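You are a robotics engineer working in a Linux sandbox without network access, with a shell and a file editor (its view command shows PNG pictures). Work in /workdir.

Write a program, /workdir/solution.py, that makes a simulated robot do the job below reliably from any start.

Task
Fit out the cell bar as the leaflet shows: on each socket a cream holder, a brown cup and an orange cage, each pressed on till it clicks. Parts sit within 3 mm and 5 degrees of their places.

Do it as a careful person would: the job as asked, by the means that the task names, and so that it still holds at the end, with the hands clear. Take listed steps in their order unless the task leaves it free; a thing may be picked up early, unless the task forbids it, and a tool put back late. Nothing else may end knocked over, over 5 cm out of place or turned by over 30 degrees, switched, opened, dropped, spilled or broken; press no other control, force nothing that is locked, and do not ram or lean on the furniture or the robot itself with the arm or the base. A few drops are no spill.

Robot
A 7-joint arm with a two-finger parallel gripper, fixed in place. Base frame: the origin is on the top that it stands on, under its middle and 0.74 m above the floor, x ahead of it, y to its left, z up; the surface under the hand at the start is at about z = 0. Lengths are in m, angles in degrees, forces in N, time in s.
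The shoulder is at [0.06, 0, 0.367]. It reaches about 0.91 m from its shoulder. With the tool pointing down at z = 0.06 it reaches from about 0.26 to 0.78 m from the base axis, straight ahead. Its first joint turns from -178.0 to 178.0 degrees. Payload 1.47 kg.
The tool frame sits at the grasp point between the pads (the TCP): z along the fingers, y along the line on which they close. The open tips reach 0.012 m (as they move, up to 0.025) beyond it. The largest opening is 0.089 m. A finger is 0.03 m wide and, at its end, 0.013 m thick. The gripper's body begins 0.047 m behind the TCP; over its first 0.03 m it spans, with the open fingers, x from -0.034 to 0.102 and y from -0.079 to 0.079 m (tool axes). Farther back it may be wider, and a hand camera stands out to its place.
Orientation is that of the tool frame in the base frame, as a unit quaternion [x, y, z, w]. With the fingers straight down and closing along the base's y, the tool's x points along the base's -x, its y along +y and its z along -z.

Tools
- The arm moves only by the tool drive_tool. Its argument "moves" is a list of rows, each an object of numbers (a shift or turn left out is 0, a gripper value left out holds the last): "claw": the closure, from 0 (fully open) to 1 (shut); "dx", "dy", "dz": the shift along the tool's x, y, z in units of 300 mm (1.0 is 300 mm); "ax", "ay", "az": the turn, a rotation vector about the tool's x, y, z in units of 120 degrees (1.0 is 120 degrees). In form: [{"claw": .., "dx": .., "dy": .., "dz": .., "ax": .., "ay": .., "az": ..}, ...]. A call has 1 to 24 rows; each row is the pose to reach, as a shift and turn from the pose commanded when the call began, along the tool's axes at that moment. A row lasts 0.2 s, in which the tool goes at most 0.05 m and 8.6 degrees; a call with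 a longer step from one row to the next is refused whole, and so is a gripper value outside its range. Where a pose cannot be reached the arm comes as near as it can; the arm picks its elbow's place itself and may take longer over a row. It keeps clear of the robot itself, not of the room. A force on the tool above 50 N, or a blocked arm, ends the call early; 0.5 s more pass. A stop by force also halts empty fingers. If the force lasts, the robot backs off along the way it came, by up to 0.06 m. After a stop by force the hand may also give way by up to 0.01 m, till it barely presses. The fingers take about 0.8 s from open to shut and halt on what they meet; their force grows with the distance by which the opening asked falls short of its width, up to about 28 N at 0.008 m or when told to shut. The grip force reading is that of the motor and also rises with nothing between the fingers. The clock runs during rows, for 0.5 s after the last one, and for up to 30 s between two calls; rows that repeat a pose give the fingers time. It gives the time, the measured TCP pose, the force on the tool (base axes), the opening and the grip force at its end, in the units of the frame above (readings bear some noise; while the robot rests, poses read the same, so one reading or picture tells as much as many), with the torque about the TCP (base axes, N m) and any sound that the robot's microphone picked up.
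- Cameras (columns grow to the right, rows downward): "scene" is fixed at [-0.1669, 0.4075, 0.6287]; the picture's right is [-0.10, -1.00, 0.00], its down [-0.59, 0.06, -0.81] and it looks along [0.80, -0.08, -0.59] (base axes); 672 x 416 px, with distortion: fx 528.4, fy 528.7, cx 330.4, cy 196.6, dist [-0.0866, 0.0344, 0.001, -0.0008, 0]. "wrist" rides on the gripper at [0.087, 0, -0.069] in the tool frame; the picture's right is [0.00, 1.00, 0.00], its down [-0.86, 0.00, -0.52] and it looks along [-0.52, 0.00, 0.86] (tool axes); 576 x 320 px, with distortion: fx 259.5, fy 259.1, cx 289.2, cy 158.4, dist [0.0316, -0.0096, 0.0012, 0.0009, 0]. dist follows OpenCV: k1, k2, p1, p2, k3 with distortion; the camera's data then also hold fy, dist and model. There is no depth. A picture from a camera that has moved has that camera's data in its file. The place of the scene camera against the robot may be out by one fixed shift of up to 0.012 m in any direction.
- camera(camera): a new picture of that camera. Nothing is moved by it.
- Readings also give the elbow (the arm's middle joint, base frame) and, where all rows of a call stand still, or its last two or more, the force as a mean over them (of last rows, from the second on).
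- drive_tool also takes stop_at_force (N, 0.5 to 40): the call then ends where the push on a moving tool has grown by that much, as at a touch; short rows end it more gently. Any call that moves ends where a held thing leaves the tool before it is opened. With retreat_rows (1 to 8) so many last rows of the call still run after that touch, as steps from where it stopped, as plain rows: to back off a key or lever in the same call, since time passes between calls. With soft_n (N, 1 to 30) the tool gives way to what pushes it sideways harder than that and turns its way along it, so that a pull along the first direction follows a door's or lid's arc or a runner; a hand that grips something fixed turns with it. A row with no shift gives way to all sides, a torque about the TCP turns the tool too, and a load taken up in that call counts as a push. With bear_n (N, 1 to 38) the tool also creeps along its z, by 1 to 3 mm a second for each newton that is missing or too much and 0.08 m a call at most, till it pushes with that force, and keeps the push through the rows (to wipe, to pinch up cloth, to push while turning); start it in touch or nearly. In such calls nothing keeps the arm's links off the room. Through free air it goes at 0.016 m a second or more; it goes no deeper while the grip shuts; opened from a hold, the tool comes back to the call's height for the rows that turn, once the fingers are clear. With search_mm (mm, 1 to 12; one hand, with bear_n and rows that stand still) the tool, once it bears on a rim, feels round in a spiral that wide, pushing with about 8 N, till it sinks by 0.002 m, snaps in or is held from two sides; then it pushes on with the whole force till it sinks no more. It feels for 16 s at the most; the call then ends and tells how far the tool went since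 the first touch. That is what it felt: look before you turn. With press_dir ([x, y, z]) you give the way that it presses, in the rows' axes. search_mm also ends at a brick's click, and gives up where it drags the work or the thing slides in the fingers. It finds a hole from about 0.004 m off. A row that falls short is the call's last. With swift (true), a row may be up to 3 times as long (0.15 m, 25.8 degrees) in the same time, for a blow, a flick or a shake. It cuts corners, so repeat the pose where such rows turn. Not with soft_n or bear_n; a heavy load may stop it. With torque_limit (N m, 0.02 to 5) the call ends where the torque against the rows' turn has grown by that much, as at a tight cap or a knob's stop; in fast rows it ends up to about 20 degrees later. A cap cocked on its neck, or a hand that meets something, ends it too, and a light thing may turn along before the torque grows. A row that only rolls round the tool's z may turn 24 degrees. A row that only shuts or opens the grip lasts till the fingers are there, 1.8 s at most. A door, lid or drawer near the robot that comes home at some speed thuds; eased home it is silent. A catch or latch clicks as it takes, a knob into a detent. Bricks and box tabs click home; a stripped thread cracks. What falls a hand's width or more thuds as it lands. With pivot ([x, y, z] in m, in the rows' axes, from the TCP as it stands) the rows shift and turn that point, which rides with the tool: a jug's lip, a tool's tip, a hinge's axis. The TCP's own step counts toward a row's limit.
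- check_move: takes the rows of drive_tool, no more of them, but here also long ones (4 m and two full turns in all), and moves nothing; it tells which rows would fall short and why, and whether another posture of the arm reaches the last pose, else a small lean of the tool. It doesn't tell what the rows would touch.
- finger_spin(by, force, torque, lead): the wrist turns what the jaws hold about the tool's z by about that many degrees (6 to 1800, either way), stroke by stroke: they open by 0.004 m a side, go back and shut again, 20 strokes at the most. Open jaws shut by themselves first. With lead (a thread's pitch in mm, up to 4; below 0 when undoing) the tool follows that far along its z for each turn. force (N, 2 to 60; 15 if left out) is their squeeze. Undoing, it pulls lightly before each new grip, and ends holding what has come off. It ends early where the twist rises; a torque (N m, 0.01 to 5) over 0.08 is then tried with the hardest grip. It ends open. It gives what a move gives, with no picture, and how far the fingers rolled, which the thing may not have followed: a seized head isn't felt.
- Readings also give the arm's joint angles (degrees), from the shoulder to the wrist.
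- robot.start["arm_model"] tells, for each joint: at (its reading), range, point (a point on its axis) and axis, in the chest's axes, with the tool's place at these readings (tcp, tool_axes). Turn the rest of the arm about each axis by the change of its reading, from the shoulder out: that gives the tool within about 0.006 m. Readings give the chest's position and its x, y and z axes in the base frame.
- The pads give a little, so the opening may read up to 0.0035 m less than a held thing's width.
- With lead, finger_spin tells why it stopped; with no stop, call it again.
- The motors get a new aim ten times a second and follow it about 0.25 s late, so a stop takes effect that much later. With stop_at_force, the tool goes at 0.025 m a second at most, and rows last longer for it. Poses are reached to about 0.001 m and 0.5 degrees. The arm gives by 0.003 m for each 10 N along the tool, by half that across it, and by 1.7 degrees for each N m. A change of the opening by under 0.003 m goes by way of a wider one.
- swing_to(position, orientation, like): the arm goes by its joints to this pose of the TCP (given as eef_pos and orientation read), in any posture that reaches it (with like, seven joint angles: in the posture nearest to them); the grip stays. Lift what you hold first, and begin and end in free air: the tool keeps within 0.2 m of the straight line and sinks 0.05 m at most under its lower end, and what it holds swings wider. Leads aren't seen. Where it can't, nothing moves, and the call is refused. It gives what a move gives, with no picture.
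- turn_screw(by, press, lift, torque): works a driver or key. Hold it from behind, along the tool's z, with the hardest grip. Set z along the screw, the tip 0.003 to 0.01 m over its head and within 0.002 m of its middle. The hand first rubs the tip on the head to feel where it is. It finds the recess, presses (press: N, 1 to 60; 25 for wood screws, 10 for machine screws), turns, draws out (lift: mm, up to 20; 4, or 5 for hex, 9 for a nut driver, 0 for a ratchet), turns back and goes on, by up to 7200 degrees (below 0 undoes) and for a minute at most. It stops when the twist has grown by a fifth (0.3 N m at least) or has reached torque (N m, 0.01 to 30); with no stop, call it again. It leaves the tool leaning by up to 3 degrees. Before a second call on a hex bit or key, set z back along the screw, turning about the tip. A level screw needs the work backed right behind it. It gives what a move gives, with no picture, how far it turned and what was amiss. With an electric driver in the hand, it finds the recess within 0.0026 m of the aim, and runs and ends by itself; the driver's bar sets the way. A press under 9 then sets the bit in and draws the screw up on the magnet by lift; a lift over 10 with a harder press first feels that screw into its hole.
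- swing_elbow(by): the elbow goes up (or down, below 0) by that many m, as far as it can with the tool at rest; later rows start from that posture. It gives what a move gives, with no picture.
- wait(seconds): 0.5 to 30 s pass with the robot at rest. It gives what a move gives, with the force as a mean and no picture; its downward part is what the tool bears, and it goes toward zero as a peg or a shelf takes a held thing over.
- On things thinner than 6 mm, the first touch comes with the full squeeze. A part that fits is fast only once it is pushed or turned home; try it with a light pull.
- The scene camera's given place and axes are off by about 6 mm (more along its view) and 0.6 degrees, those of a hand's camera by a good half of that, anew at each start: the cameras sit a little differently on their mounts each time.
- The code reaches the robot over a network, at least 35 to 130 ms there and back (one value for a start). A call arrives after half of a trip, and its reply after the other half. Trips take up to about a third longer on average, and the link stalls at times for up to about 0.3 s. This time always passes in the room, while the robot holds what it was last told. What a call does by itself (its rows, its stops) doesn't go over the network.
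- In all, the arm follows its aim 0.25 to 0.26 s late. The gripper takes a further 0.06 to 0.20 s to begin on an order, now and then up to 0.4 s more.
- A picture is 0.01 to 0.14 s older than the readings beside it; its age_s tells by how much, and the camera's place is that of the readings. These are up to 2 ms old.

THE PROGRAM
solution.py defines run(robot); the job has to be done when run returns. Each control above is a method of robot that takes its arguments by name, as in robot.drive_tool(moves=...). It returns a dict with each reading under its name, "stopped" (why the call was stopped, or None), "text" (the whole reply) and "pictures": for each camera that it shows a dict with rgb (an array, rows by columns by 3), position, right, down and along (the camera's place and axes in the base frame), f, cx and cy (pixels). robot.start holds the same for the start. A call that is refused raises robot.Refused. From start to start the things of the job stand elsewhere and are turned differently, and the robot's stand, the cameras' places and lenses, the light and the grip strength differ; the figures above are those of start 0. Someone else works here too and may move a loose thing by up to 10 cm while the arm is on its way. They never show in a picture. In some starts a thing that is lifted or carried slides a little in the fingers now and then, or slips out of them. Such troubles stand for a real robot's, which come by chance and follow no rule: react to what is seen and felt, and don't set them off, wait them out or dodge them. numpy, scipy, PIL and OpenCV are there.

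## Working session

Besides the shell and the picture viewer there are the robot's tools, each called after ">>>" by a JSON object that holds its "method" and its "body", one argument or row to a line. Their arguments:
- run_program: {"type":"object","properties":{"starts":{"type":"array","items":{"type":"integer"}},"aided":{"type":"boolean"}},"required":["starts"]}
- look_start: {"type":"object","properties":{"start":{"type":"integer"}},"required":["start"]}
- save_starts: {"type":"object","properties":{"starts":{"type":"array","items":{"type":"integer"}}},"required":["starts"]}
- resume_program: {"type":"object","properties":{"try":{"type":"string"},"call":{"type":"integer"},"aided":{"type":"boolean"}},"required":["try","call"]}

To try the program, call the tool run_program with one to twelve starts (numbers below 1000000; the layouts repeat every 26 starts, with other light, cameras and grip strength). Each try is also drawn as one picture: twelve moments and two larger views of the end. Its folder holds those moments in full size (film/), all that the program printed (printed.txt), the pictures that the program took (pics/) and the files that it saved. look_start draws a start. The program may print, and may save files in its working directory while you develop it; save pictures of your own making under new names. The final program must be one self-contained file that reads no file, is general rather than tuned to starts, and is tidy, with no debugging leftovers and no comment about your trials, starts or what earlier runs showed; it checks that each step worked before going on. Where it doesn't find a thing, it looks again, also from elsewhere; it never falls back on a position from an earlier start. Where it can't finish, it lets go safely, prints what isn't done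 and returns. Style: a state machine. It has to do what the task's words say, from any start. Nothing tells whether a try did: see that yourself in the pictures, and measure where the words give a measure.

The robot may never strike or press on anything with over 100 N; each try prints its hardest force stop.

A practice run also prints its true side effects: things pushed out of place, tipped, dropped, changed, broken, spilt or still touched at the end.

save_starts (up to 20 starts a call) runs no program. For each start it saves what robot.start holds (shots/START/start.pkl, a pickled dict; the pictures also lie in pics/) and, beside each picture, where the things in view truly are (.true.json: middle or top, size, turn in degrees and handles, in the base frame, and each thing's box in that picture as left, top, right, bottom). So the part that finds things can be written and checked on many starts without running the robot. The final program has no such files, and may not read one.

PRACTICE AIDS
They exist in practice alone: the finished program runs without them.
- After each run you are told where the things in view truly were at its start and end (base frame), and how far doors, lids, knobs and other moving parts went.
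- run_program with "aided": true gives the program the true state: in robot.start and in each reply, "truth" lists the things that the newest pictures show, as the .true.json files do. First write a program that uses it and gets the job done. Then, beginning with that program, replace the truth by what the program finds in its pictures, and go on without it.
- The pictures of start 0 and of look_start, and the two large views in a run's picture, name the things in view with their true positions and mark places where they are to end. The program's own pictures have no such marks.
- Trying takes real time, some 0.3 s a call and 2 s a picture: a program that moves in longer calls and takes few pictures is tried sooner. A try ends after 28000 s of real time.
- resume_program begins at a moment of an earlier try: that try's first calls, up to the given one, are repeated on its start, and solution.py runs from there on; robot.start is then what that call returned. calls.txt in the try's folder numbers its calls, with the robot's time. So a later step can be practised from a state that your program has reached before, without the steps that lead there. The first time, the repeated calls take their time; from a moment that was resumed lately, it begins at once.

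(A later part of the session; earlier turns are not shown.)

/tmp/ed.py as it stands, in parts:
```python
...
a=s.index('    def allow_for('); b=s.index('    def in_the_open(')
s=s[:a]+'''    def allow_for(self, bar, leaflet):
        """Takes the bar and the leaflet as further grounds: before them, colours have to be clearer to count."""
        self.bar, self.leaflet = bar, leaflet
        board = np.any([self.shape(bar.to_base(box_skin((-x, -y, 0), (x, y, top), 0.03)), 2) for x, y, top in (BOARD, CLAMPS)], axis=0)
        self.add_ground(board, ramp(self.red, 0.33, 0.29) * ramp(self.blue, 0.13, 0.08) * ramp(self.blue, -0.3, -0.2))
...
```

>>> {"method": "run_program", "body": {
  "starts": [86,87,88,89,90,91,92,93,94,95,96,97],
  "aided": false
}}

```text
start 86: the program ran to its end; ended at 455 s after 253 calls; force stops 0; side effects: none; picture: runs/038_start86/film.png
truly, at the start (base frame, m): cup holder middle [0.368, 0.198, 0.008], turned 51.0 degrees; cell cup middle [0.386, 0.436, 0.008], turned 78.0 degrees; queen cage middle [0.617, 0.411, 0.034], turned -124.0 degrees; cup holder middle [0.324, 0.2, 0.008], turned -53.0 degrees; cell cup middle [0.215, 0.432, 0.008], turned 168.0 degrees; queen cage middle [0.303, 0.405, 0.034], turned 146.0 degrees; cup holder middle [0.466, 0.188, 0.008], turned 34.0 degrees; cell cup middle [0.587, 0.268, 0.008], turned 26.0 degrees; queen cage middle [0.484, 0.356, 0.034], turned -66.0 degrees; cup holder middle [0.432, 0.108, 0.008], turned 123.0 degrees; cell cup middle [0.353, 0.369, 0.008], turned -122.0 degrees; queen cage middle [0.317, 0.112, 0.034], turned -17.0 degrees; cup holder middle [0.264, 0.205, 0.008], turned 33.0 degrees; cell cup middle [0.492, 0.088, 0.008], turned 91.0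 degrees; queen cage middle [0.548, 0.132, 0.034], turned 59.0 degrees
truly, at the end (base frame, m): queen cage middle [0.29, 0.275, 0.065], turned -115.0 degrees; queen cage middle [0.44, 0.275, 0.065], turned 126.0 degrees; queen cage middle [0.34, 0.275, 0.065], turned -47.0 degrees; queen cage middle [0.49, 0.275, 0.065], turned 3.0 degrees; queen cage middle [0.39, 0.275, 0.065], turned 90.0 degrees; cell bar leaflet middle [0.397, -0.056, 0.133], turned 176.0 degrees
All five holders, cups and cages are on.

start 87: the program ran to its end; ended at 466 s after 254 calls; force stops 0; side effects: none; picture: runs/038_start87/film.png
truly, at the start (base frame, m): cup holder middle [0.677, 0.205, 0.008], turned -38.0 degrees; cell cup middle [0.401, 0.236, 0.008], turned -37.0 degrees; queen cage middle [0.451, -0.047, 0.034], turned -56.0 degrees; cup holder middle [0.606, -0.006, 0.008], turned 115.0 degrees; cell cup middle [0.542, -0.052, 0.008], turned 2.0 degrees; queen cage middle [0.215, 0.063, 0.034], turned 80.0 degrees; cup holder middle [0.647, 0.044, 0.008], turned -135.0 degrees; cell cup middle [0.32, -0.041, 0.008], turned 69.0 degrees; queen cage middle [0.331, 0.181, 0.034], turned -21.0 degrees; cup holder middle [0.632, 0.175, 0.008], turned -55.0 degrees; cell cup middle [0.407, 0.135, 0.008], turned 13.0 degrees; queen cage middle [0.442, 0.007, 0.034], turned 7.0 degrees; cup holder middle [0.472, 0.223, 0.008], turned 137.0 degrees; cell cup middle [0.65, 0.114, 0.008], turned 128.0 degrees; queen cage middle [0.364, -0.035, 0.034], turned -13.0 degrees; cell bar leaflet middle [0.508, -0.226, 0.133], turned -173.0 degrees
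truly, at the end (base frame, m): queen cage middle [0.44, 0.075, 0.065], turned -37.0 degrees; queen cage middle [0.54, 0.075, 0.065], turned 60.0 degrees; queen cage middle [0.34, 0.075, 0.065], turned -41.0 degrees; queen cage middle [0.49, 0.075, 0.065], turned 16.0 degrees; queen cage middle [0.39, 0.075, 0.065], turned 87.0 degrees; cell bar leaflet middle [0.508, -0.226, 0.133], turned -173.0 degrees
All five holders, cups and cages are on.

start 88: the program ran to its end; ended at 474 s after 251 calls; force stops 0; side effects: none; picture: runs/038_start88/film.png
truly, at the start (base frame, m): cup holder middle [0.315, 0.177, 0.008], turned -26.0 degrees; cell cup middle [0.403, 0.182, 0.008], turned -18.0 degrees; queen cage middle [0.466, 0.165, 0.034], turned 147.0 degrees; cup holder middle [0.421, -0.022, 0.008], turned -163.0 degrees; cell cup middle [0.328, -0.067, 0.008], turned 94.0 degrees; queen cage middle [0.586, 0.224, 0.034], turned -32.0 degrees; cup holder middle [0.437, -0.066, 0.008], turned 53.0 degrees; cell cup middle [0.55, -0.003, 0.008], turned -146.0 degrees; queen cage middle [0.661, 0.062, 0.034], turned 105.0 degrees; cup holder middle [0.365, 0.195, 0.008], turned 72.0 degrees; cell cup middle [0.602, -0.055, 0.008], turned 87.0 degrees; queen cage middle [0.368, -0.109, 0.034], turned -12.0 degrees; cup holder middle [0.606, 0.166, 0.008], turned -140.0 degrees; cell cup middle [0.473, 0.028, 0.008], turned -25.0 degrees; queen cage middle [0.3, -0.013, 0.034], turned 131.0 degrees
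truly, at the end (base frame, m): queen cage middle [0.44, 0.075, 0.065], turned 137.0 degrees; queen cage middle [0.39, 0.075, 0.065], turned 40.0 degrees; queen cage middle [0.34, 0.075, 0.065], turned 115.0 degrees; queen cage middle [0.49, 0.075, 0.065], turned 17.0 degrees; queen cage middle [0.54, 0.075, 0.065], turned 140.0 degrees; cell bar leaflet middle [0.338, -0.255, 0.133], turned -180.0 degrees
All five holders, cups and cages are on.

start 89: the program ran to its end; ended at 530 s after 276 calls; force stops 0; side effects: none; picture: runs/038_start89/film.png
truly, at the start (base frame, m): cup holder middle [0.451, 0.059, 0.008], turned -140.0 degrees; cell cup middle [0.373, 0.102, 0.008], turned 57.0 degrees; queen cage middle [0.467, -0.024, 0.034], turned -7.0 degrees; cup holder middle [0.633, 0.062, 0.008], turned -169.0 degrees; cell cup middle [0.625, -0.01, 0.008], turned -99.0 degrees; queen cage middle [0.369, 0.017, 0.034], turned -76.0 degrees; cup holder middle [0.202, -0.179, 0.008], turned -62.0 degrees; cell cup middle [0.489, -0.203, 0.008], turned 166.0 degrees; queen cage middle [0.293, 0.003, 0.034], turned 82.0 degrees; cup holder middle [0.539, -0.237, 0.008], turned 125.0 degrees; cell cup middle [0.539, 0.062, 0.008], turned 99.0 degrees; queen cage middle [0.649, -0.054, 0.034], turned -9.0 degrees; cup holder middle [0.527, -0.02, 0.008], turned 120.0 degrees; cell cup middle [0.338, -0.147, 0.008], turned -57.0 degrees; queen cage middle [0.563, -0.188, 0.034], turned -175.0 degrees; cell bar leaflet middle [0.377, -0.401, 0.133], turned 180.0 degrees
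truly, at the end (base frame, m): queen cage middle [0.39, -0.075, 0.065], turned -37.0 degrees; queen cage middle [0.49, -0.075, 0.065], turned -96.0 degrees; queen cage middle [0.54, -0.075, 0.065], turned 72.0 degrees; queen cage middle [0.44, -0.075, 0.065], turned -19.0 degrees; queen cage middle [0.34, -0.075, 0.065], turned -165.0 degrees; cell bar leaflet middle [0.377, -0.401, 0.133], turned 180.0 degrees
TAKE: the fingers closed to 0.0 mm, but not on a loose cup
All five holders, cups and cages are on.

start 90: the program ran to its end; ended at 491 s after 257 calls; force stops 0; side effects: none; picture: runs/038_start90/film.png
truly, at the start (base frame, m): cup holder middle [0.219, 0.158, 0.008], turned 118.0 degrees; cell cup middle [0.593, 0.125, 0.008], turned 99.0 degrees; queen cage middle [0.374, -0.083, 0.034], turned -16.0 degrees; cup holder middle [0.384, 0.188, 0.008], turned 164.0 degrees; cell cup middle [0.31, 0.146, 0.008], turned -26.0 degrees; queen cage middle [0.438, 0.173, 0.034], turned -123.0 degrees; cup holder middle [0.328, 0.196, 0.008], turned -114.0 degrees; cell cup middle [0.683, 0.229, 0.008], turned -103.0 degrees; queen cage middle [0.721, 0.135, 0.034], turned -127.0 degrees; cup holder middle [0.478, -0.074, 0.008], turned -96.0 degrees; cell cup middle [0.546, 0.004, 0.008], turned -125.0 degrees; queen cage middle [0.202, 0.095, 0.034], turned -1.0 degrees; cup holder middle [0.537, 0.19, 0.008], turned 8.0 degrees; cell cup middle [0.498, 0.167, 0.008], turned 143.0 degrees; queen cage middle [0.326, -0.008, 0.034], turned 28.0 degrees
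truly, at the end (base frame, m): queen cage middle [0.39, 0.075, 0.065], turned 35.0 degrees; queen cage middle [0.44, 0.075, 0.065], turned -132.0 degrees; queen cage middle [0.34, 0.075, 0.065], turned -127.0 degrees; queen cage middle [0.54, 0.075, 0.065], turned -32.0 degrees; queen cage middle [0.49, 0.075, 0.065], turned 48.0 degrees; cell bar leaflet middle [0.39, -0.254, 0.133], turned 171.0 degrees
All five holders, cups and cages are on.

start 91: the program ran to its end; ended at 533 s after 277 calls; force stops 0; side effects: none; picture: runs/038_start91/film.png
truly, at the start (base frame, m): cup holder middle [0.651, 0.031, 0.008], turned 173.0 degrees; cell cup middle [0.693, 0.032, 0.008], turned -148.0 degrees; queen cage middle [0.303, -0.078, 0.034], turned -61.0 degrees; cup holder middle [0.692, 0.144, 0.008], turned -2.0 degrees; cell cup middle [0.35, 0.081, 0.008], turned 162.0 degrees; queen cage middle [0.417, -0.094, 0.034], turned 97.0 degrees; cup holder middle [0.382, 0.127, 0.008], turned -12.0 degrees; cell cup middle [0.428, 0.169, 0.008], turned 108.0 degrees; queen cage middle [0.515, 0.076, 0.034], turned -46.0 degrees; cup holder middle [0.289, 0.149, 0.008], turned 33.0 degrees; cell cup middle [0.202, -0.001, 0.008], turned 20.0 degrees; queen cage middle [0.639, -0.041, 0.034], turned 54.0 degrees; cup holder middle [0.421, 0.102, 0.008], turned -75.0 degrees; queen cage middle [0.208, 0.115, 0.034], turned 80.0 degrees; cell bar leaflet middle [0.474, -0.278, 0.133], turned -179.0 degrees
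truly, at the end (base frame, m): queen cage middle [0.49, 0.025, 0.065], turned -31.0 degrees; queen cage middle [0.34, 0.025, 0.065], turned 117.0 degrees; queen cage middle [0.44, 0.025, 0.065], turned -48.0 degrees; queen cage middle [0.39, 0.025, 0.065], turned 85.0 degrees; queen cage middle [0.54, 0.025, 0.065], turned 42.0 degrees; cell bar leaflet middle [0.474, -0.278, 0.133], turned -179.0 degrees
TAKE: the fingers closed to 0.1 mm, but not on a loose holder
All five holders, cups and cages are on.

start 92: the program ran to its end; ended at 516 s after 277 calls; force stops 0; side effects: none; picture: runs/038_start92/film.png
truly, at the start (base frame, m): cup holder middle [0.687, 0.163, 0.008], turned -154.0 degrees; cell cup middle [0.583, -0.006, 0.008], turned 119.0 degrees; queen cage middle [0.593, 0.041, 0.034], turned 2.0 degrees; cup holder middle [0.309, 0.192, 0.008], turned 22.0 degrees; cell cup middle [0.417, -0.038, 0.008], turned 158.0 degrees; queen cage middle [0.223, 0.003, 0.034], turned -115.0 degrees; cup holder middle [0.468, 0.24, 0.008], turned -46.0 degrees; cell cup middle [0.277, 0.015, 0.008], turned 141.0 degrees; queen cage middle [0.52, 0.075, 0.034], turned -20.0 degrees; cup holder middle [0.478, 0.197, 0.008], turned -2.0 degrees; cell cup middle [0.375, 0.229, 0.008], turned 142.0 degrees; queen cage middle [0.393, 0.017, 0.034], turned -63.0 degrees; cup holder middle [0.583, 0.196, 0.008], turned -108.0 degrees; cell cup middle [0.538, 0.233, 0.008], turned -87.0 degrees; queen cage middle [0.447, 0.003, 0.034], turned 95.0 degrees; cell bar leaflet middle [0.442, -0.2, 0.133], turned 170.0 degrees
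truly, at the end (base frame, m): queen cage middle [0.39, 0.125, 0.065], turned 92.0 degrees; queen cage middle [0.54, 0.125, 0.065], turned -104.0 degrees; queen cage middle [0.34, 0.125, 0.065], turned 2.0 degrees; queen cage middle [0.49, 0.125, 0.065], turned -44.0 degrees; queen cage middle [0.44, 0.125, 0.065], turned 115.0 degrees; cell bar leaflet middle [0.442, -0.2, 0.133], turned 170.0 degrees
TAKE: the fingers closed to 0.3 mm, but not on a loose holder
All five holders, cups and cages are on.

start 93: the program ran to its end; ended at 750 s after 394 calls; force stops 0; side effects: none; picture: runs/038_start93/film.png
truly, at the start (base frame, m): cup holder middle [0.416, -0.106, 0.008], turned 111.0 degrees; cell cup middle [0.437, 0.128, 0.008], turned -47.0 degrees; queen cage middle [0.498, 0.124, 0.034], turned 163.0 degrees; cup holder middle [0.291, 0.121, 0.008], turned 39.0 degrees; cell cup middle [0.383, 0.105, 0.008], turned 100.0 degrees; queen cage middle [0.362, -0.097, 0.034], turned -180.0 degrees; cup holder middle [0.239, 0.117, 0.008], turned 101.0 degrees; cell cup middle [0.255, -0.067, 0.008], turned -155.0 degrees; queen cage middle [0.309, 0.167, 0.034], turned -85.0 degrees; cup holder middle [0.552, 0.167, 0.008], turned 119.0 degrees; cell cup middle [0.306, 0.079, 0.008], turned -83.0 degrees; queen cage middle [0.207, -0.113, 0.034], turned 61.0 degrees; cup holder middle [0.576, 0.112, 0.008], turned -36.0 degrees; cell cup middle [0.205, 0.171, 0.008], turned -16.0 degrees; queen cage middle [0.169, -0.01, 0.034], turned -107.0 degrees
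truly, at the end (base frame, m): queen cage middle [0.29, 0.025, 0.065], turned -76.0 degrees; queen cage middle [0.39, 0.025, 0.065], turned -161.0 degrees; queen cage middle [0.34, 0.025, 0.065], turned -115.0 degrees; queen cage middle [0.44, 0.025, 0.065], turned 101.0 degrees; queen cage middle [0.49, 0.025, 0.065], turned -98.0 degrees; cell bar leaflet middle [0.384, -0.312, 0.133], turned 168.0 degrees
PRESS: the holder did not click
PRESS: the holder did not click
TAKE: the fingers closed to 0.0 mm, but not on a loose cup
All five holders, cups and cages are on.

start 94: the program ran to its end; ended at 675 s after 356 calls; force stops 0; side effects: none; picture: runs/038_start94/film.png
truly, at the start (base frame, m): cup holder middle [0.42, -0.222, 0.008], turned 16.0 degrees; cell cup middle [0.533, -0.136, 0.008], turned -72.0 degrees; queen cage middle [0.593, -0.052, 0.034], turned 0.0 degrees; cup holder middle [0.449, 0.009, 0.008], turned 126.0 degrees; cell cup middle [0.327, -0.136, 0.008], turned 26.0 degrees; queen cage middle [0.261, 0.037, 0.034], turned 42.0 degrees; cup holder middle [0.27, -0.152, 0.008], turned 111.0 degrees; queen cage middle [0.456, 0.054, 0.034], turned -168.0 degrees; cup holder middle [0.543, -0.085, 0.008], turned 14.0 degrees; cell cup middle [0.097, -0.15, 0.008], turned -164.0 degrees; queen cage middle [0.432, -0.152, 0.034], turned 89.0 degrees; cup holder middle [0.341, -0.014, 0.008], turned 30.0 degrees; cell cup middle [0.236, -0.241, 0.008], turned 1.0 degrees; queen cage middle [0.37, -0.2, 0.034], turned -14.0 degrees; cell bar leaflet middle [0.325, -0.404, 0.133], turned 176.0 degrees
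truly, at the end (base frame, m): queen cage middle [0.24, -0.075, 0.065], turned -91.0 degrees; queen cage middle [0.34, -0.075, 0.065], turned 17.0 degrees; queen cage middle [0.29, -0.075, 0.065], turned 162.0 degrees; queen cage middle [0.44, -0.075, 0.065], turned 98.0 degrees; queen cage middle [0.39, -0.075, 0.065], turned 6.0 degrees; cell bar leaflet middle [0.325, -0.404, 0.133], turned 176.0 degrees
TAKE: the way up was stopped: stopped in row 6: the held thing left the tool; the commanded pose is now the measured one
All five holders, cups and cages are on.

start 95: the program ran to its end; ended at 534 s after 284 calls; force stops 0; side effects: none; picture: runs/038_start95/film.png
truly, at the start (base frame, m): cup holder middle [0.49, -0.177, 0.008], turned -172.0 degrees; cell cup middle [0.305, 0.062, 0.008], turned 121.0 degrees; queen cage middle [0.533, 0.081, 0.034], turned 180.0 degrees; cup holder middle [0.579, -0.15, 0.008], turned -18.0 degrees; cell cup middle [0.37, -0.11, 0.008], turned -41.0 degrees; queen cage middle [0.337, 0.141, 0.034], turned 102.0 degrees; cup holder middle [0.309, -0.098, 0.008], turned 62.0 degrees; cell cup middle [0.662, 0.039, 0.008], turned -149.0 degrees; queen cage middle [0.649, -0.065, 0.034], turned -108.0 degrees; cup holder middle [0.292, 0.112, 0.008], turned -37.0 degrees; cell cup middle [0.464, -0.105, 0.008], turned -23.0 degrees; queen cage middle [0.367, 0.043, 0.034], turned -128.0 degrees; cup holder middle [0.424, -0.094, 0.008], turned -169.0 degrees; cell cup middle [0.209, -0.109, 0.008], turned -172.0 degrees; queen cage middle [0.221, -0.176, 0.034], turned 97.0 degrees; cell bar leaflet middle [0.466, -0.364, 0.133], turned -169.0 degrees
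truly, at the end (base frame, m): queen cage middle [0.39, -0.025, 0.065], turned 170.0 degrees; queen cage middle [0.34, -0.025, 0.065], turned 71.0 degrees; queen cage middle [0.29, -0.025, 0.065], turned 33.0 degrees; queen cage middle [0.44, -0.025, 0.065], turned -148.0 degrees; queen cage middle [0.49, -0.025, 0.065], turned 136.0 degrees; cell bar leaflet middle [0.466, -0.364, 0.133], turned -169.0 degrees
All five holders, cups and cages are on.

start 96: the program ran to its end; ended at 478 s after 250 calls; force stops 0; side effects: none; picture: runs/038_start96/film.png
truly, at the start (base frame, m): cup holder middle [0.603, -0.177, 0.008], turned 44.0 degrees; cell cup middle [0.625, 0.109, 0.008], turned -131.0 degrees; queen cage middle [0.211, -0.04, 0.034], turned -145.0 degrees; cup holder middle [0.465, 0.114, 0.008], turned 139.0 degrees; cell cup middle [0.696, 0.082, 0.008], turned 52.0 degrees; queen cage middle [0.654, -0.066, 0.034], turned 41.0 degrees; cup holder middle [0.404, 0.081, 0.008], turned 140.0 degrees; cell cup middle [0.541, 0.107, 0.008], turned -37.0 degrees; queen cage middle [0.263, -0.133, 0.034], turned -145.0 degrees; cup holder middle [0.419, -0.169, 0.008], turned -166.0 degrees; cell cup middle [0.454, -0.192, 0.008], turned 158.0 degrees; queen cage middle [0.346, -0.185, 0.034], turned -56.0 degrees; cup holder middle [0.422, 0.146, 0.008], turned -137.0 degrees; cell cup middle [0.201, 0.102, 0.008], turned -132.0 degrees; queen cage middle [0.257, 0.05, 0.034], turned -161.0 degrees; cell bar leaflet middle [0.409, -0.355, 0.133], turned -175.0 degrees
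truly, at the end (base frame, m): queen cage middle [0.54, -0.025, 0.065], turned -125.0 degrees; queen cage middle [0.39, -0.025, 0.065], turned 22.0 degrees; queen cage middle [0.44, -0.025, 0.065], turned -115.0 degrees; queen cage middle [0.34, -0.025, 0.065], turned -24.0 degrees; queen cage middle [0.49, -0.025, 0.065], turned -180.0 degrees; cell bar leaflet middle [0.409, -0.355, 0.133], turned -175.0 degrees
All five holders, cups and cages are on.

start 97: the program ran to its end; ended at 469 s after 253 calls; force stops 0; side effects: none; picture: runs/038_start97/film.png
truly, at the start (base frame, m): cup holder middle [0.234, 0.538, 0.008], turned 73.0 degrees; cell cup middle [0.312, 0.704, 0.008], turned -139.0 degrees; queen cage middle [0.316, 0.456, 0.034], turned 53.0 degrees; cup holder middle [0.009, 0.381, 0.008], turned -116.0 degrees; cell cup middle [-0.024, 0.54, 0.008], turned 9.0 degrees; queen cage middle [0.388, 0.541, 0.034], turned -137.0 degrees; cup holder middle [0.093, 0.296, 0.008], turned 88.0 degrees; cell cup middle [0.007, 0.551, 0.008], turned 41.0 degrees; queen cage middle [0.344, 0.731, 0.034], turned -110.0 degrees; cup holder middle [0.19, 0.448, 0.008], turned -70.0 degrees; cell cup middle [-0.015, 0.469, 0.008], turned 24.0 degrees; queen cage middle [0.368, 0.619, 0.034], turned -24.0 degrees; cup holder middle [0.138, 0.665, 0.008], turned -10.0 degrees; cell cup middle [0.145, 0.367, 0.008], turned 153.0 degrees; queen cage middle [0.065, 0.559, 0.034], turned -115.0 degrees; cell bar leaflet middle [0.43, 0.34, 0.133], turned -125.0 degrees
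truly, at the end (base frame, m): queen cage middle [0.187, 0.576, 0.065], turned 74.0 degrees; queen cage middle [0.081, 0.47, 0.065], turned -108.0 degrees; queen cage middle [0.222, 0.612, 0.065], turned -119.0 degrees; queen cage middle [0.152, 0.541, 0.065], turned -4.0 degrees; queen cage middle [0.116, 0.506, 0.065], turned -95.0 degrees; cell bar leaflet middle [0.43, 0.34, 0.133], turned -125.0 degrees
All five holders, cups and cages are on.
```

View /workdir/runs/038_start93/film.png

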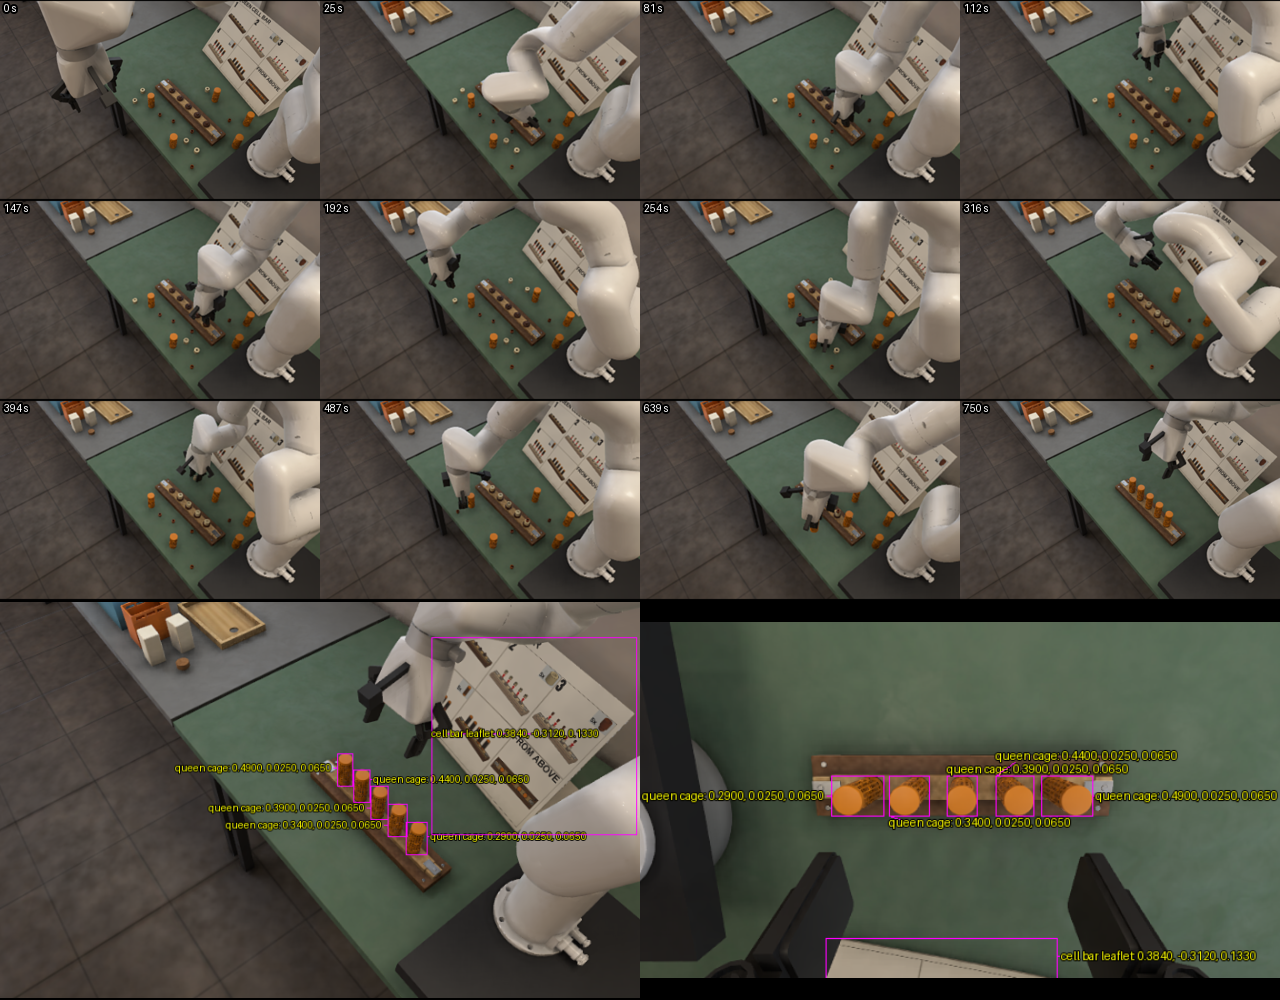

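```bash
cd /workdir && ls runs/038_start93 && ls runs/038_start93/pics | wc -l && ls runs/038_start93/film && head -30 runs/038_start93/calls.txt | cut -c1-220
```

```text
calls.txt
film
film.png
pics
printed.txt
solution.py
110
00_0s.png
01_25s.png
02_81s.png
03_112s.png
04_147s.png
05_192s.png
06_254s.png
07_316s.png
08_394s.png
09_487s.png
10_639s.png
11_750s.png
1 0.1 s camera
2 7.2 s swing_to
3 7.2 s camera
4 9.2 s swing_to
5 9.2 s camera
6 12.2 s swing_to
7 12.2 s camera
8 15.2 s swing_to
9 15.2 s camera
10 25.2 s swing_to
11 25.2 s camera
12 27.4 s swing_to
13 27.4 s camera
14 33.9 s swing_to
15 34.0 s camera
16 35.5 s swing_to
17 35.6 s camera
18 54.3 s drive_tool
19 56.9 s swing_to
20 57.0 s camera
21 62.1 s drive_tool
22 63.1 s drive_tool
23 64.1 s drive_tool
24 65.2 s drive_tool
25 67.0 s drive_tool
26 70.0 s swing_to
27 72.0 s drive_tool
28 73.0 s drive_tool
29 73.9 s drive_tool
30 80.7 s drive_tool
```

```bash
cd /workdir && awk '{printf "%s:%s:%s  ", $1,$2,substr($4,1,2)} NR>=150{exit}' runs/038_start93/calls.txt; echo; ls runs/038_start93/pics | grep png | tr '\n' ' '; cat show.py
```

```text
1:0.1:ca  2:7.2:sw  3:7.2:ca  4:9.2:sw  5:9.2:ca  6:12.2:sw  7:12.2:ca  8:15.2:sw  9:15.2:ca  10:25.2:sw  11:25.2:ca  12:27.4:sw  13:27.4:ca  14:33.9:sw  15:34.0:ca  16:35.5:sw  17:35.6:ca  18:54.3:dr  19:56.9:sw  20:57.0:ca  21:62.1:dr  22:63.1:dr  23:64.1:dr  24:65.2:dr  25:67.0:dr  26:70.0:sw  27:72.0:dr  28:73.0:dr  29:73.9:dr  30:80.7:dr  31:82.7:dr  32:83.8:dr  33:84.7:dr  34:85.7:dr  35:93.2:dr  36:95.2:dr  37:97.7:wa  38:98.7:dr  39:99.7:dr  40:101.6:sw  41:105.2:dr  42:106.2:dr  43:108.7:dr  44:109.9:dr  45:111.6:dr  46:112.8:dr  47:115.8:sw  48:117.3:dr  49:117.4:ca  50:119.7:sw  51:119.8:ca  52:121.9:sw  53:122.0:ca  54:124.3:sw  55:124.3:ca  56:132.0:dr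  57:132.8:sw  58:132.9:ca  59:137.3:dr  60:138.2:dr  61:139.4:dr  62:141.2:dr  63:144.1:sw  64:146.1:dr  65:147.0:dr  66:155.6:dr  67:157.6:dr  68:158.7:dr  69:159.7:dr  70:160.7:dr  71:167.1:dr  72:169.1:dr  73:171.7:wa  74:172.6:dr  75:173.6:dr  76:175.7:sw  77:179.3:dr  78:180.3:dr  79:182.6:dr  80:183.7:dr  81:185.5:dr  82:187.2:dr  83:192.2:sw  84:194.2:dr  85:194.2:ca  86:198.5:dr  87:199.4:dr  88:200.4:dr  89:201.6:dr  90:203.3:dr  91:205.6:sw  92:207.6:dr  93:208.5:dr  94:209.5:dr  95:213.0:dr  96:214.5:dr  97:216.6:dr  98:218.0:dr  99:220.9:sw  100:221.0:ca  101:225.2:dr  102:227.0:dr  103:227.9:dr  104:229.1:dr  105:230.9:dr  106:233.1:sw  107:235.0:dr  108:236.7:dr  109:237.7:dr  110:240.9:dr  111:242.5:dr  112:243.9:dr  113:245.2:dr  114:247.3:sw  115:247.4:ca  116:251.7:dr  117:252.7:dr  118:253.7:dr  119:255.1:dr  120:256.8:dr  121:259.0:sw  122:261.7:dr  123:262.7:dr  124:267.0:dr  125:268.6:dr  126:270.2:dr  127:271.5:dr  128:274.5:sw  129:274.6:ca  130:278.9:dr  131:279.8:dr  132:281.0:dr  133:282.8:dr  134:285.2:sw  135:287.9:dr  136:288.8:dr  137:289.8:dr  138:294.0:dr  139:295.6:dr  140:297.0:dr  141:298.4:dr  142:300.6:sw  143:300.7:ca  144:305.6:dr  145:306.6:dr  146:307.6:dr  147:308.7:dr  148:310.5:dr  149:313.3:sw  150:316.0:sw  
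000_scene.png 000_wrist.png 001_scene.png 004_wrist.png 006_wrist.png 008_wrist.png 011_wrist.png 014_wrist.png 016_wrist.png 019_wrist.png 021_wrist.png 025_wrist.png 061_wrist.png 064_wrist.png 066_wrist.png 068_wrist.png 072_wrist.png 105_wrist.png 122_wrist.png 139_wrist.png 155_wrist.png 171_wrist.png 191_wrist.png 193_wrist.png 195_wrist.png 197_wrist.png 200_wrist.png 219_wrist.png 221_wrist.png 223_wrist.png 225_wrist.png 228_wrist.png 246_wrist.png 248_wrist.png 251_wrist.png 266_wrist.png 278_wrist.png 280_wrist.png 282_wrist.png 284_wrist.png 286_wrist.png 289_wrist.png 292_wrist.png 306_wrist.png 321_wrist.png 337_wrist.png 353_wrist.png 355_wrist.png 358_wrist.png 373_wrist.png 389_wrist.png 403_wrist.png 419_wrist.png 435_wrist.png 438_wrist.png from lib import *
log=load(sys.argv[1]); P=pics(log)
a,b=int(sys.argv[2]),int(sys.argv[3])
ims=[]
for i,p in P[a:b]:
    im=np.asarray(p['rgb']).copy(); cv2.putText(im,str(i),(5,20),0,.6,(255,255,0),1); ims.append(im)
cv2.imwrite('v/a.png',mont(ims,int(sys.argv[4]) if len(sys.argv)>4 else 3)[...,::-1])
```

```bash
cd /workdir && python - <<'E'
import cv2,numpy as np
d='runs/038_start93/pics/'
names=['025','061','064','066','068','072','105','122','139']
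ims=[]
for n in names:
    im=cv2.imread(d+n+'_wrist.png'); cv2.putText(im,n,(5,20),0,.6,(0,255,255),1); ims.append(im)
rows=[np.hstack(ims[i:i+3]) for i in range(0,9,3)]
cv2.imwrite('v/a.png',np.vstack(rows))
E
```

```text
(no output)
```

View /workdir/v/a.png

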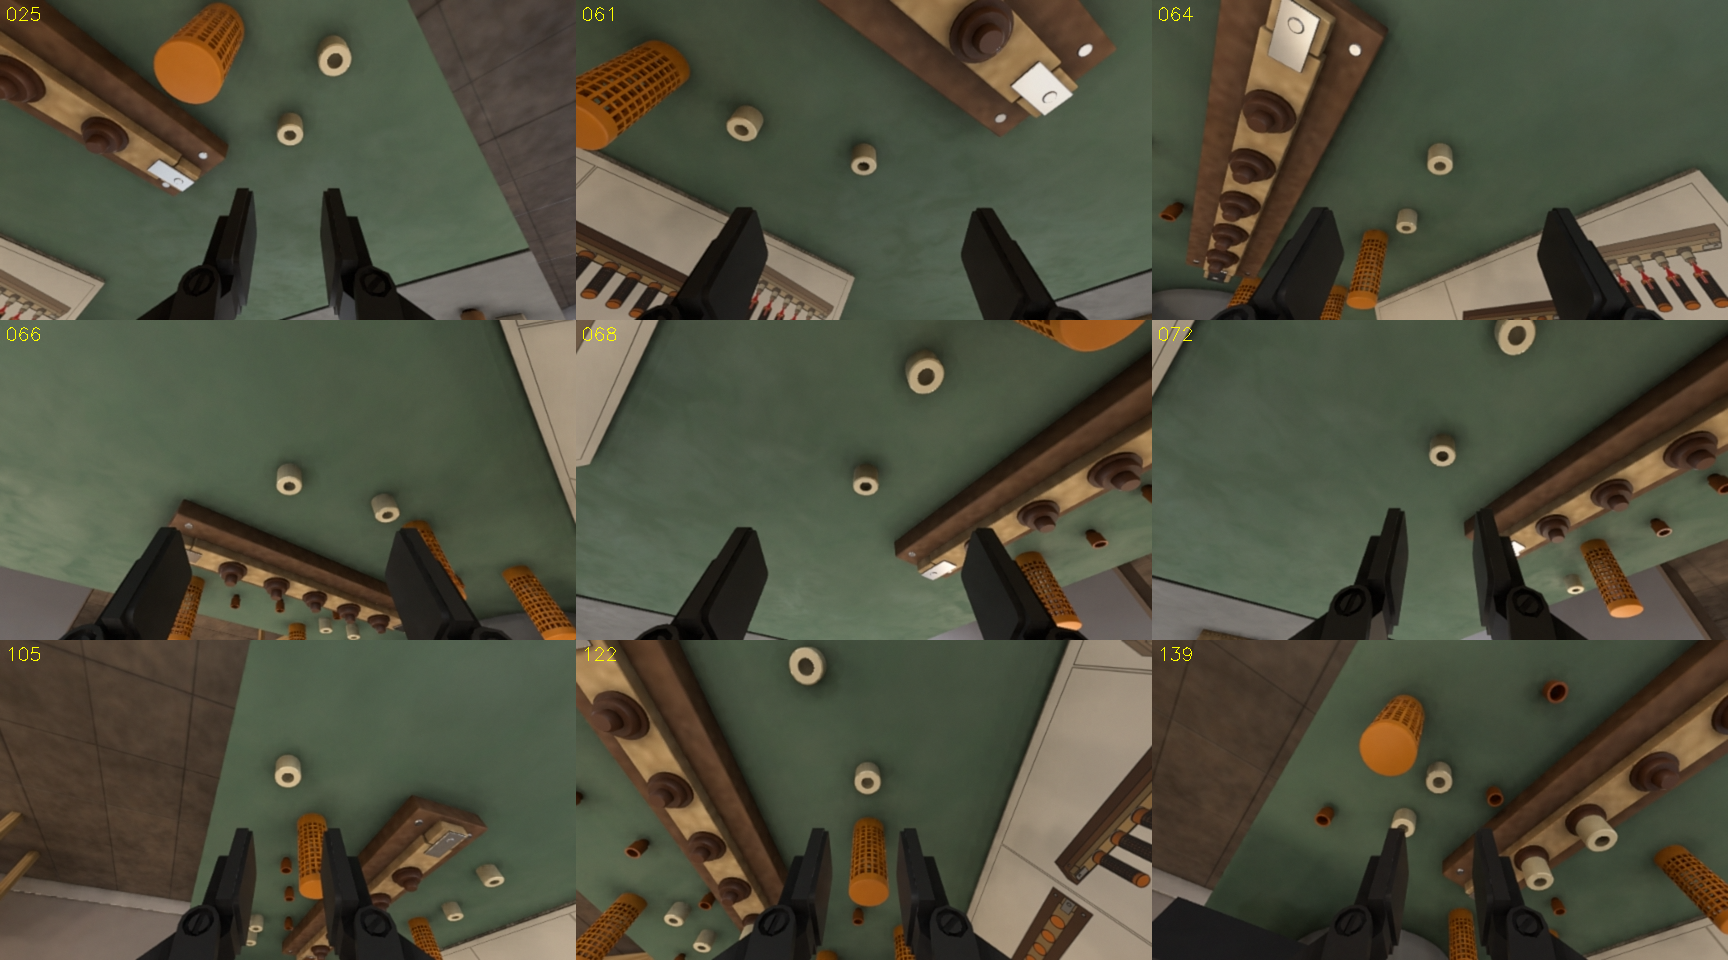

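```bash
cd /workdir && cp solution.py final_v1.py
cat > solution.py <<'E'
import numpy as np
from scipy.spatial.transform import Rotation
def run(robot):
    s=robot.start
    print('start',s['eef_pos'],s['finger_gap'],s['grasp_force'],s['force'],s.get('text','')[:600])
    for t in s.get('truth',[]): print(t)
    axes=Rotation.from_quat(s['orientation']).as_matrix()
    d=(-np.array([0,0,1.0])@axes).tolist()
    print('axes z',axes[:,2])
    r=robot.drive_tool(moves=[{}]*24,bear_n=10,search_mm=4,press_dir=d)
    print(r['text'][:900])
    for t in r.get('truth',[]):
        if 'holder' in str(t.get('name',t)): print(t)
    for n in (10,13,16):
        if 'snap' in str(r.get('heard')): break
        r=robot.drive_tool(moves=[{}]*10,bear_n=n,press_dir=d)
        print(n,r['eef_pos'],r['force'],r['finger_gap'],r.get('heard'),r['stopped'])
    robot.camera(camera='wrist'); robot.camera(camera='scene')
E
```

```text
(no output)
```

>>> {"method": "resume_program", "body": {
  "try": "038_start93",
  "call": 29,
  "aided": true
}}

```text
start 93: the program ran to its end; ended at 86 s after 6 calls; force stops 0; side effects: cell holder5 is still touched; picture: runs/039_start93/film.png
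truly, at the start (base frame, m): cup holder middle [0.416, -0.106, 0.008], turned 111.0 degrees; cell cup middle [0.437, 0.128, 0.008], turned -47.0 degrees; queen cage middle [0.498, 0.124, 0.034], turned 163.0 degrees; cup holder middle [0.291, 0.121, 0.008], turned 39.0 degrees; cell cup middle [0.383, 0.105, 0.008], turned 100.0 degrees; queen cage middle [0.362, -0.097, 0.034], turned -180.0 degrees; cup holder middle [0.239, 0.117, 0.008], turned 101.0 degrees; cell cup middle [0.255, -0.067, 0.008], turned -155.0 degrees; queen cage middle [0.309, 0.167, 0.034], turned -85.0 degrees; cup holder middle [0.552, 0.167, 0.008], turned 119.0 degrees; cell cup middle [0.306, 0.079, 0.008], turned -83.0 degrees; queen cage middle [0.207, -0.113, 0.034], turned 61.0 degrees; cup holder middle [0.576, 0.112, 0.008], turned -36.0 degrees; cell cup middle [0.205, 0.171, 0.008], turned -16.0 degrees; queen cage middle [0.169, -0.01, 0.034], turned -107.0 degrees
truly, at the end (base frame, m): cell cup middle [0.437, 0.128, 0.008], turned -47.0 degrees; queen cage middle [0.498, 0.124, 0.034], turned 163.0 degrees; cup holder middle [0.291, 0.121, 0.008], turned 39.0 degrees; cell cup middle [0.383, 0.105, 0.008], turned 100.0 degrees; queen cage middle [0.362, -0.097, 0.034], turned -180.0 degrees; cup holder middle [0.239, 0.117, 0.008], turned 101.0 degrees; cell cup middle [0.255, -0.067, 0.008], turned -155.0 degrees; queen cage middle [0.309, 0.167, 0.034], turned -85.0 degrees; cup holder middle [0.552, 0.167, 0.008], turned 119.0 degrees; cell cup middle [0.306, 0.079, 0.008], turned -83.0 degrees; queen cage middle [0.207, -0.113, 0.034], turned 61.0 degrees; cup holder middle [0.292, 0.025, 0.046], turned -162.0 degrees; cell cup middle [0.205, 0.171, 0.008],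 turned -16.0 degrees; queen cage middle [0.169, -0.01, 0.034], turned -107.0 degrees; cell bar leaflet middle [0.384, -0.312, 0.133], turned 168.0 degrees
19, 0.019, 0.016], 'yaw': 119.0, 'tilt': 0, 'foot_top_z': [0.0, 0.016]}
{'name': 'cell cup', 'centre': [0.306, 0.079, 0.008], 'size': [0.012, 0.012, 0.015], 'yaw': -83.0, 'tilt': 0, 'foot_top_z': [0.0, 0.015]}
{'name': 'queen cage', 'centre': [0.207, -0.113, 0.034], 'size': [0.027, 0.027, 0.068], 'yaw': 61.0, 'tilt': 0, 'foot_top_z': [0.0, 0.068]}
{'name': 'cup holder', 'centre': [0.292, 0.025, 0.058], 'size': [0.019, 0.019, 0.016], 'yaw': -166.0, 'tilt': 0, 'foot_top_z': [0.05, 0.067]}
{'name': 'cell cup', 'centre': [0.205, 0.171, 0.008], 'size': [0.012, 0.012, 0.015], 'yaw': -16.0, 'tilt': 0, 'foot_top_z': [0.0, 0.015]}
{'name': 'queen cage', 'centre': [0.169, -0.01, 0.034], 'size': [0.027, 0.027, 0.068], 'yaw': -107.0, 'tilt': 0, 'foot_top_z': [0.0, 0.068]}
{'name': 'cell bar leaflet', 'centre': [0.384, -0.312, 0.133], 'size': [0.42, 0.193, 0.265], 'yaw': 168.0, 'tilt': 0, 'foot_top_z': [0.0, 0.265]}
axes z [-0.1734292  -0.02938773 -0.98440778]
t: 78.4
eef_pos: [0.2923, 0.0259, 0.0686]
orientation: [0.993, 0.078, -0.083, 0.013]
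force: [0.3, -1.7, 0.5]
mean force: [-0.84, -0.94, 5.89]
wrist_torque: [-0.03, -0.01, -0.05]
finger_gap: 0.0186
grasp_force: 27.6
joint angles: [7.6, 5.2, -1.1, 167.4, -3.9, 17.1, 1.3]
elbow: [0.1365, 0.0089, 0.6517]
joints allow a turn about the tool's z of: [180.0, -180.0]
the tool went since the first touch: [-0.0006, 0.0007, -0.0044]
chest position: [-0.0, 0.0001, 0.3669]
chest axes: [[1.0, 0.0, 0.0], [0.0, 1.0, 0.0], [0.0, 0.0, 1.0]]
stopped in row 24: it sank and bears again, or is held from two sides; the commanded pose is now the measured one
{'name': 'cup holder', 'centre': [0.416, -0.106, 0.008], 'size': [0.019, 0.019, 0.016], 'yaw': 111.0, 'tilt': 0, 'foot_top_z': [0.0, 0.016]}
{'name': 'cup holder', 'centre': [0.291, 0.121, 0.008], 'size': [0.019, 0.019, 0.016], 'yaw': 39.0, 'tilt': 0, 'foot_top_z': [0.0, 0.016]}
{'name': 'cup holder', 'centre': [0.239, 0.117, 0.008], 'size': [0.019, 0.019, 0.016], 'yaw': 101.0, 'tilt': 0, 'foot_top_z': [0.0, 0.016]}
{'name': 'cup holder', 'centre': [0.552, 0.167, 0.008], 'size': [0.019, 0.019, 0.016], 'yaw': 119.0, 'tilt': 0, 'foot_top_z': [0.0, 0.016]}
{'name': 'cup holder', 'centre': [0.292, 0.025, 0.046], 'size': [0.019, 0.019, 0.016], 'yaw': -164.0, 'tilt': 17, 'foot_top_z': [0.036, 0.057]}
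10 [0.2924, 0.0259, 0.0683] [-3.0, -0.5, 11.3] 0.0186 None None
13 [0.2923, 0.0257, 0.0678] [-4.0, -0.8, 13.7] 0.0186 None None
16 [0.2922, 0.0256, 0.0671] [-3.8, -1.2, 13.2] 0.0186 None None
```

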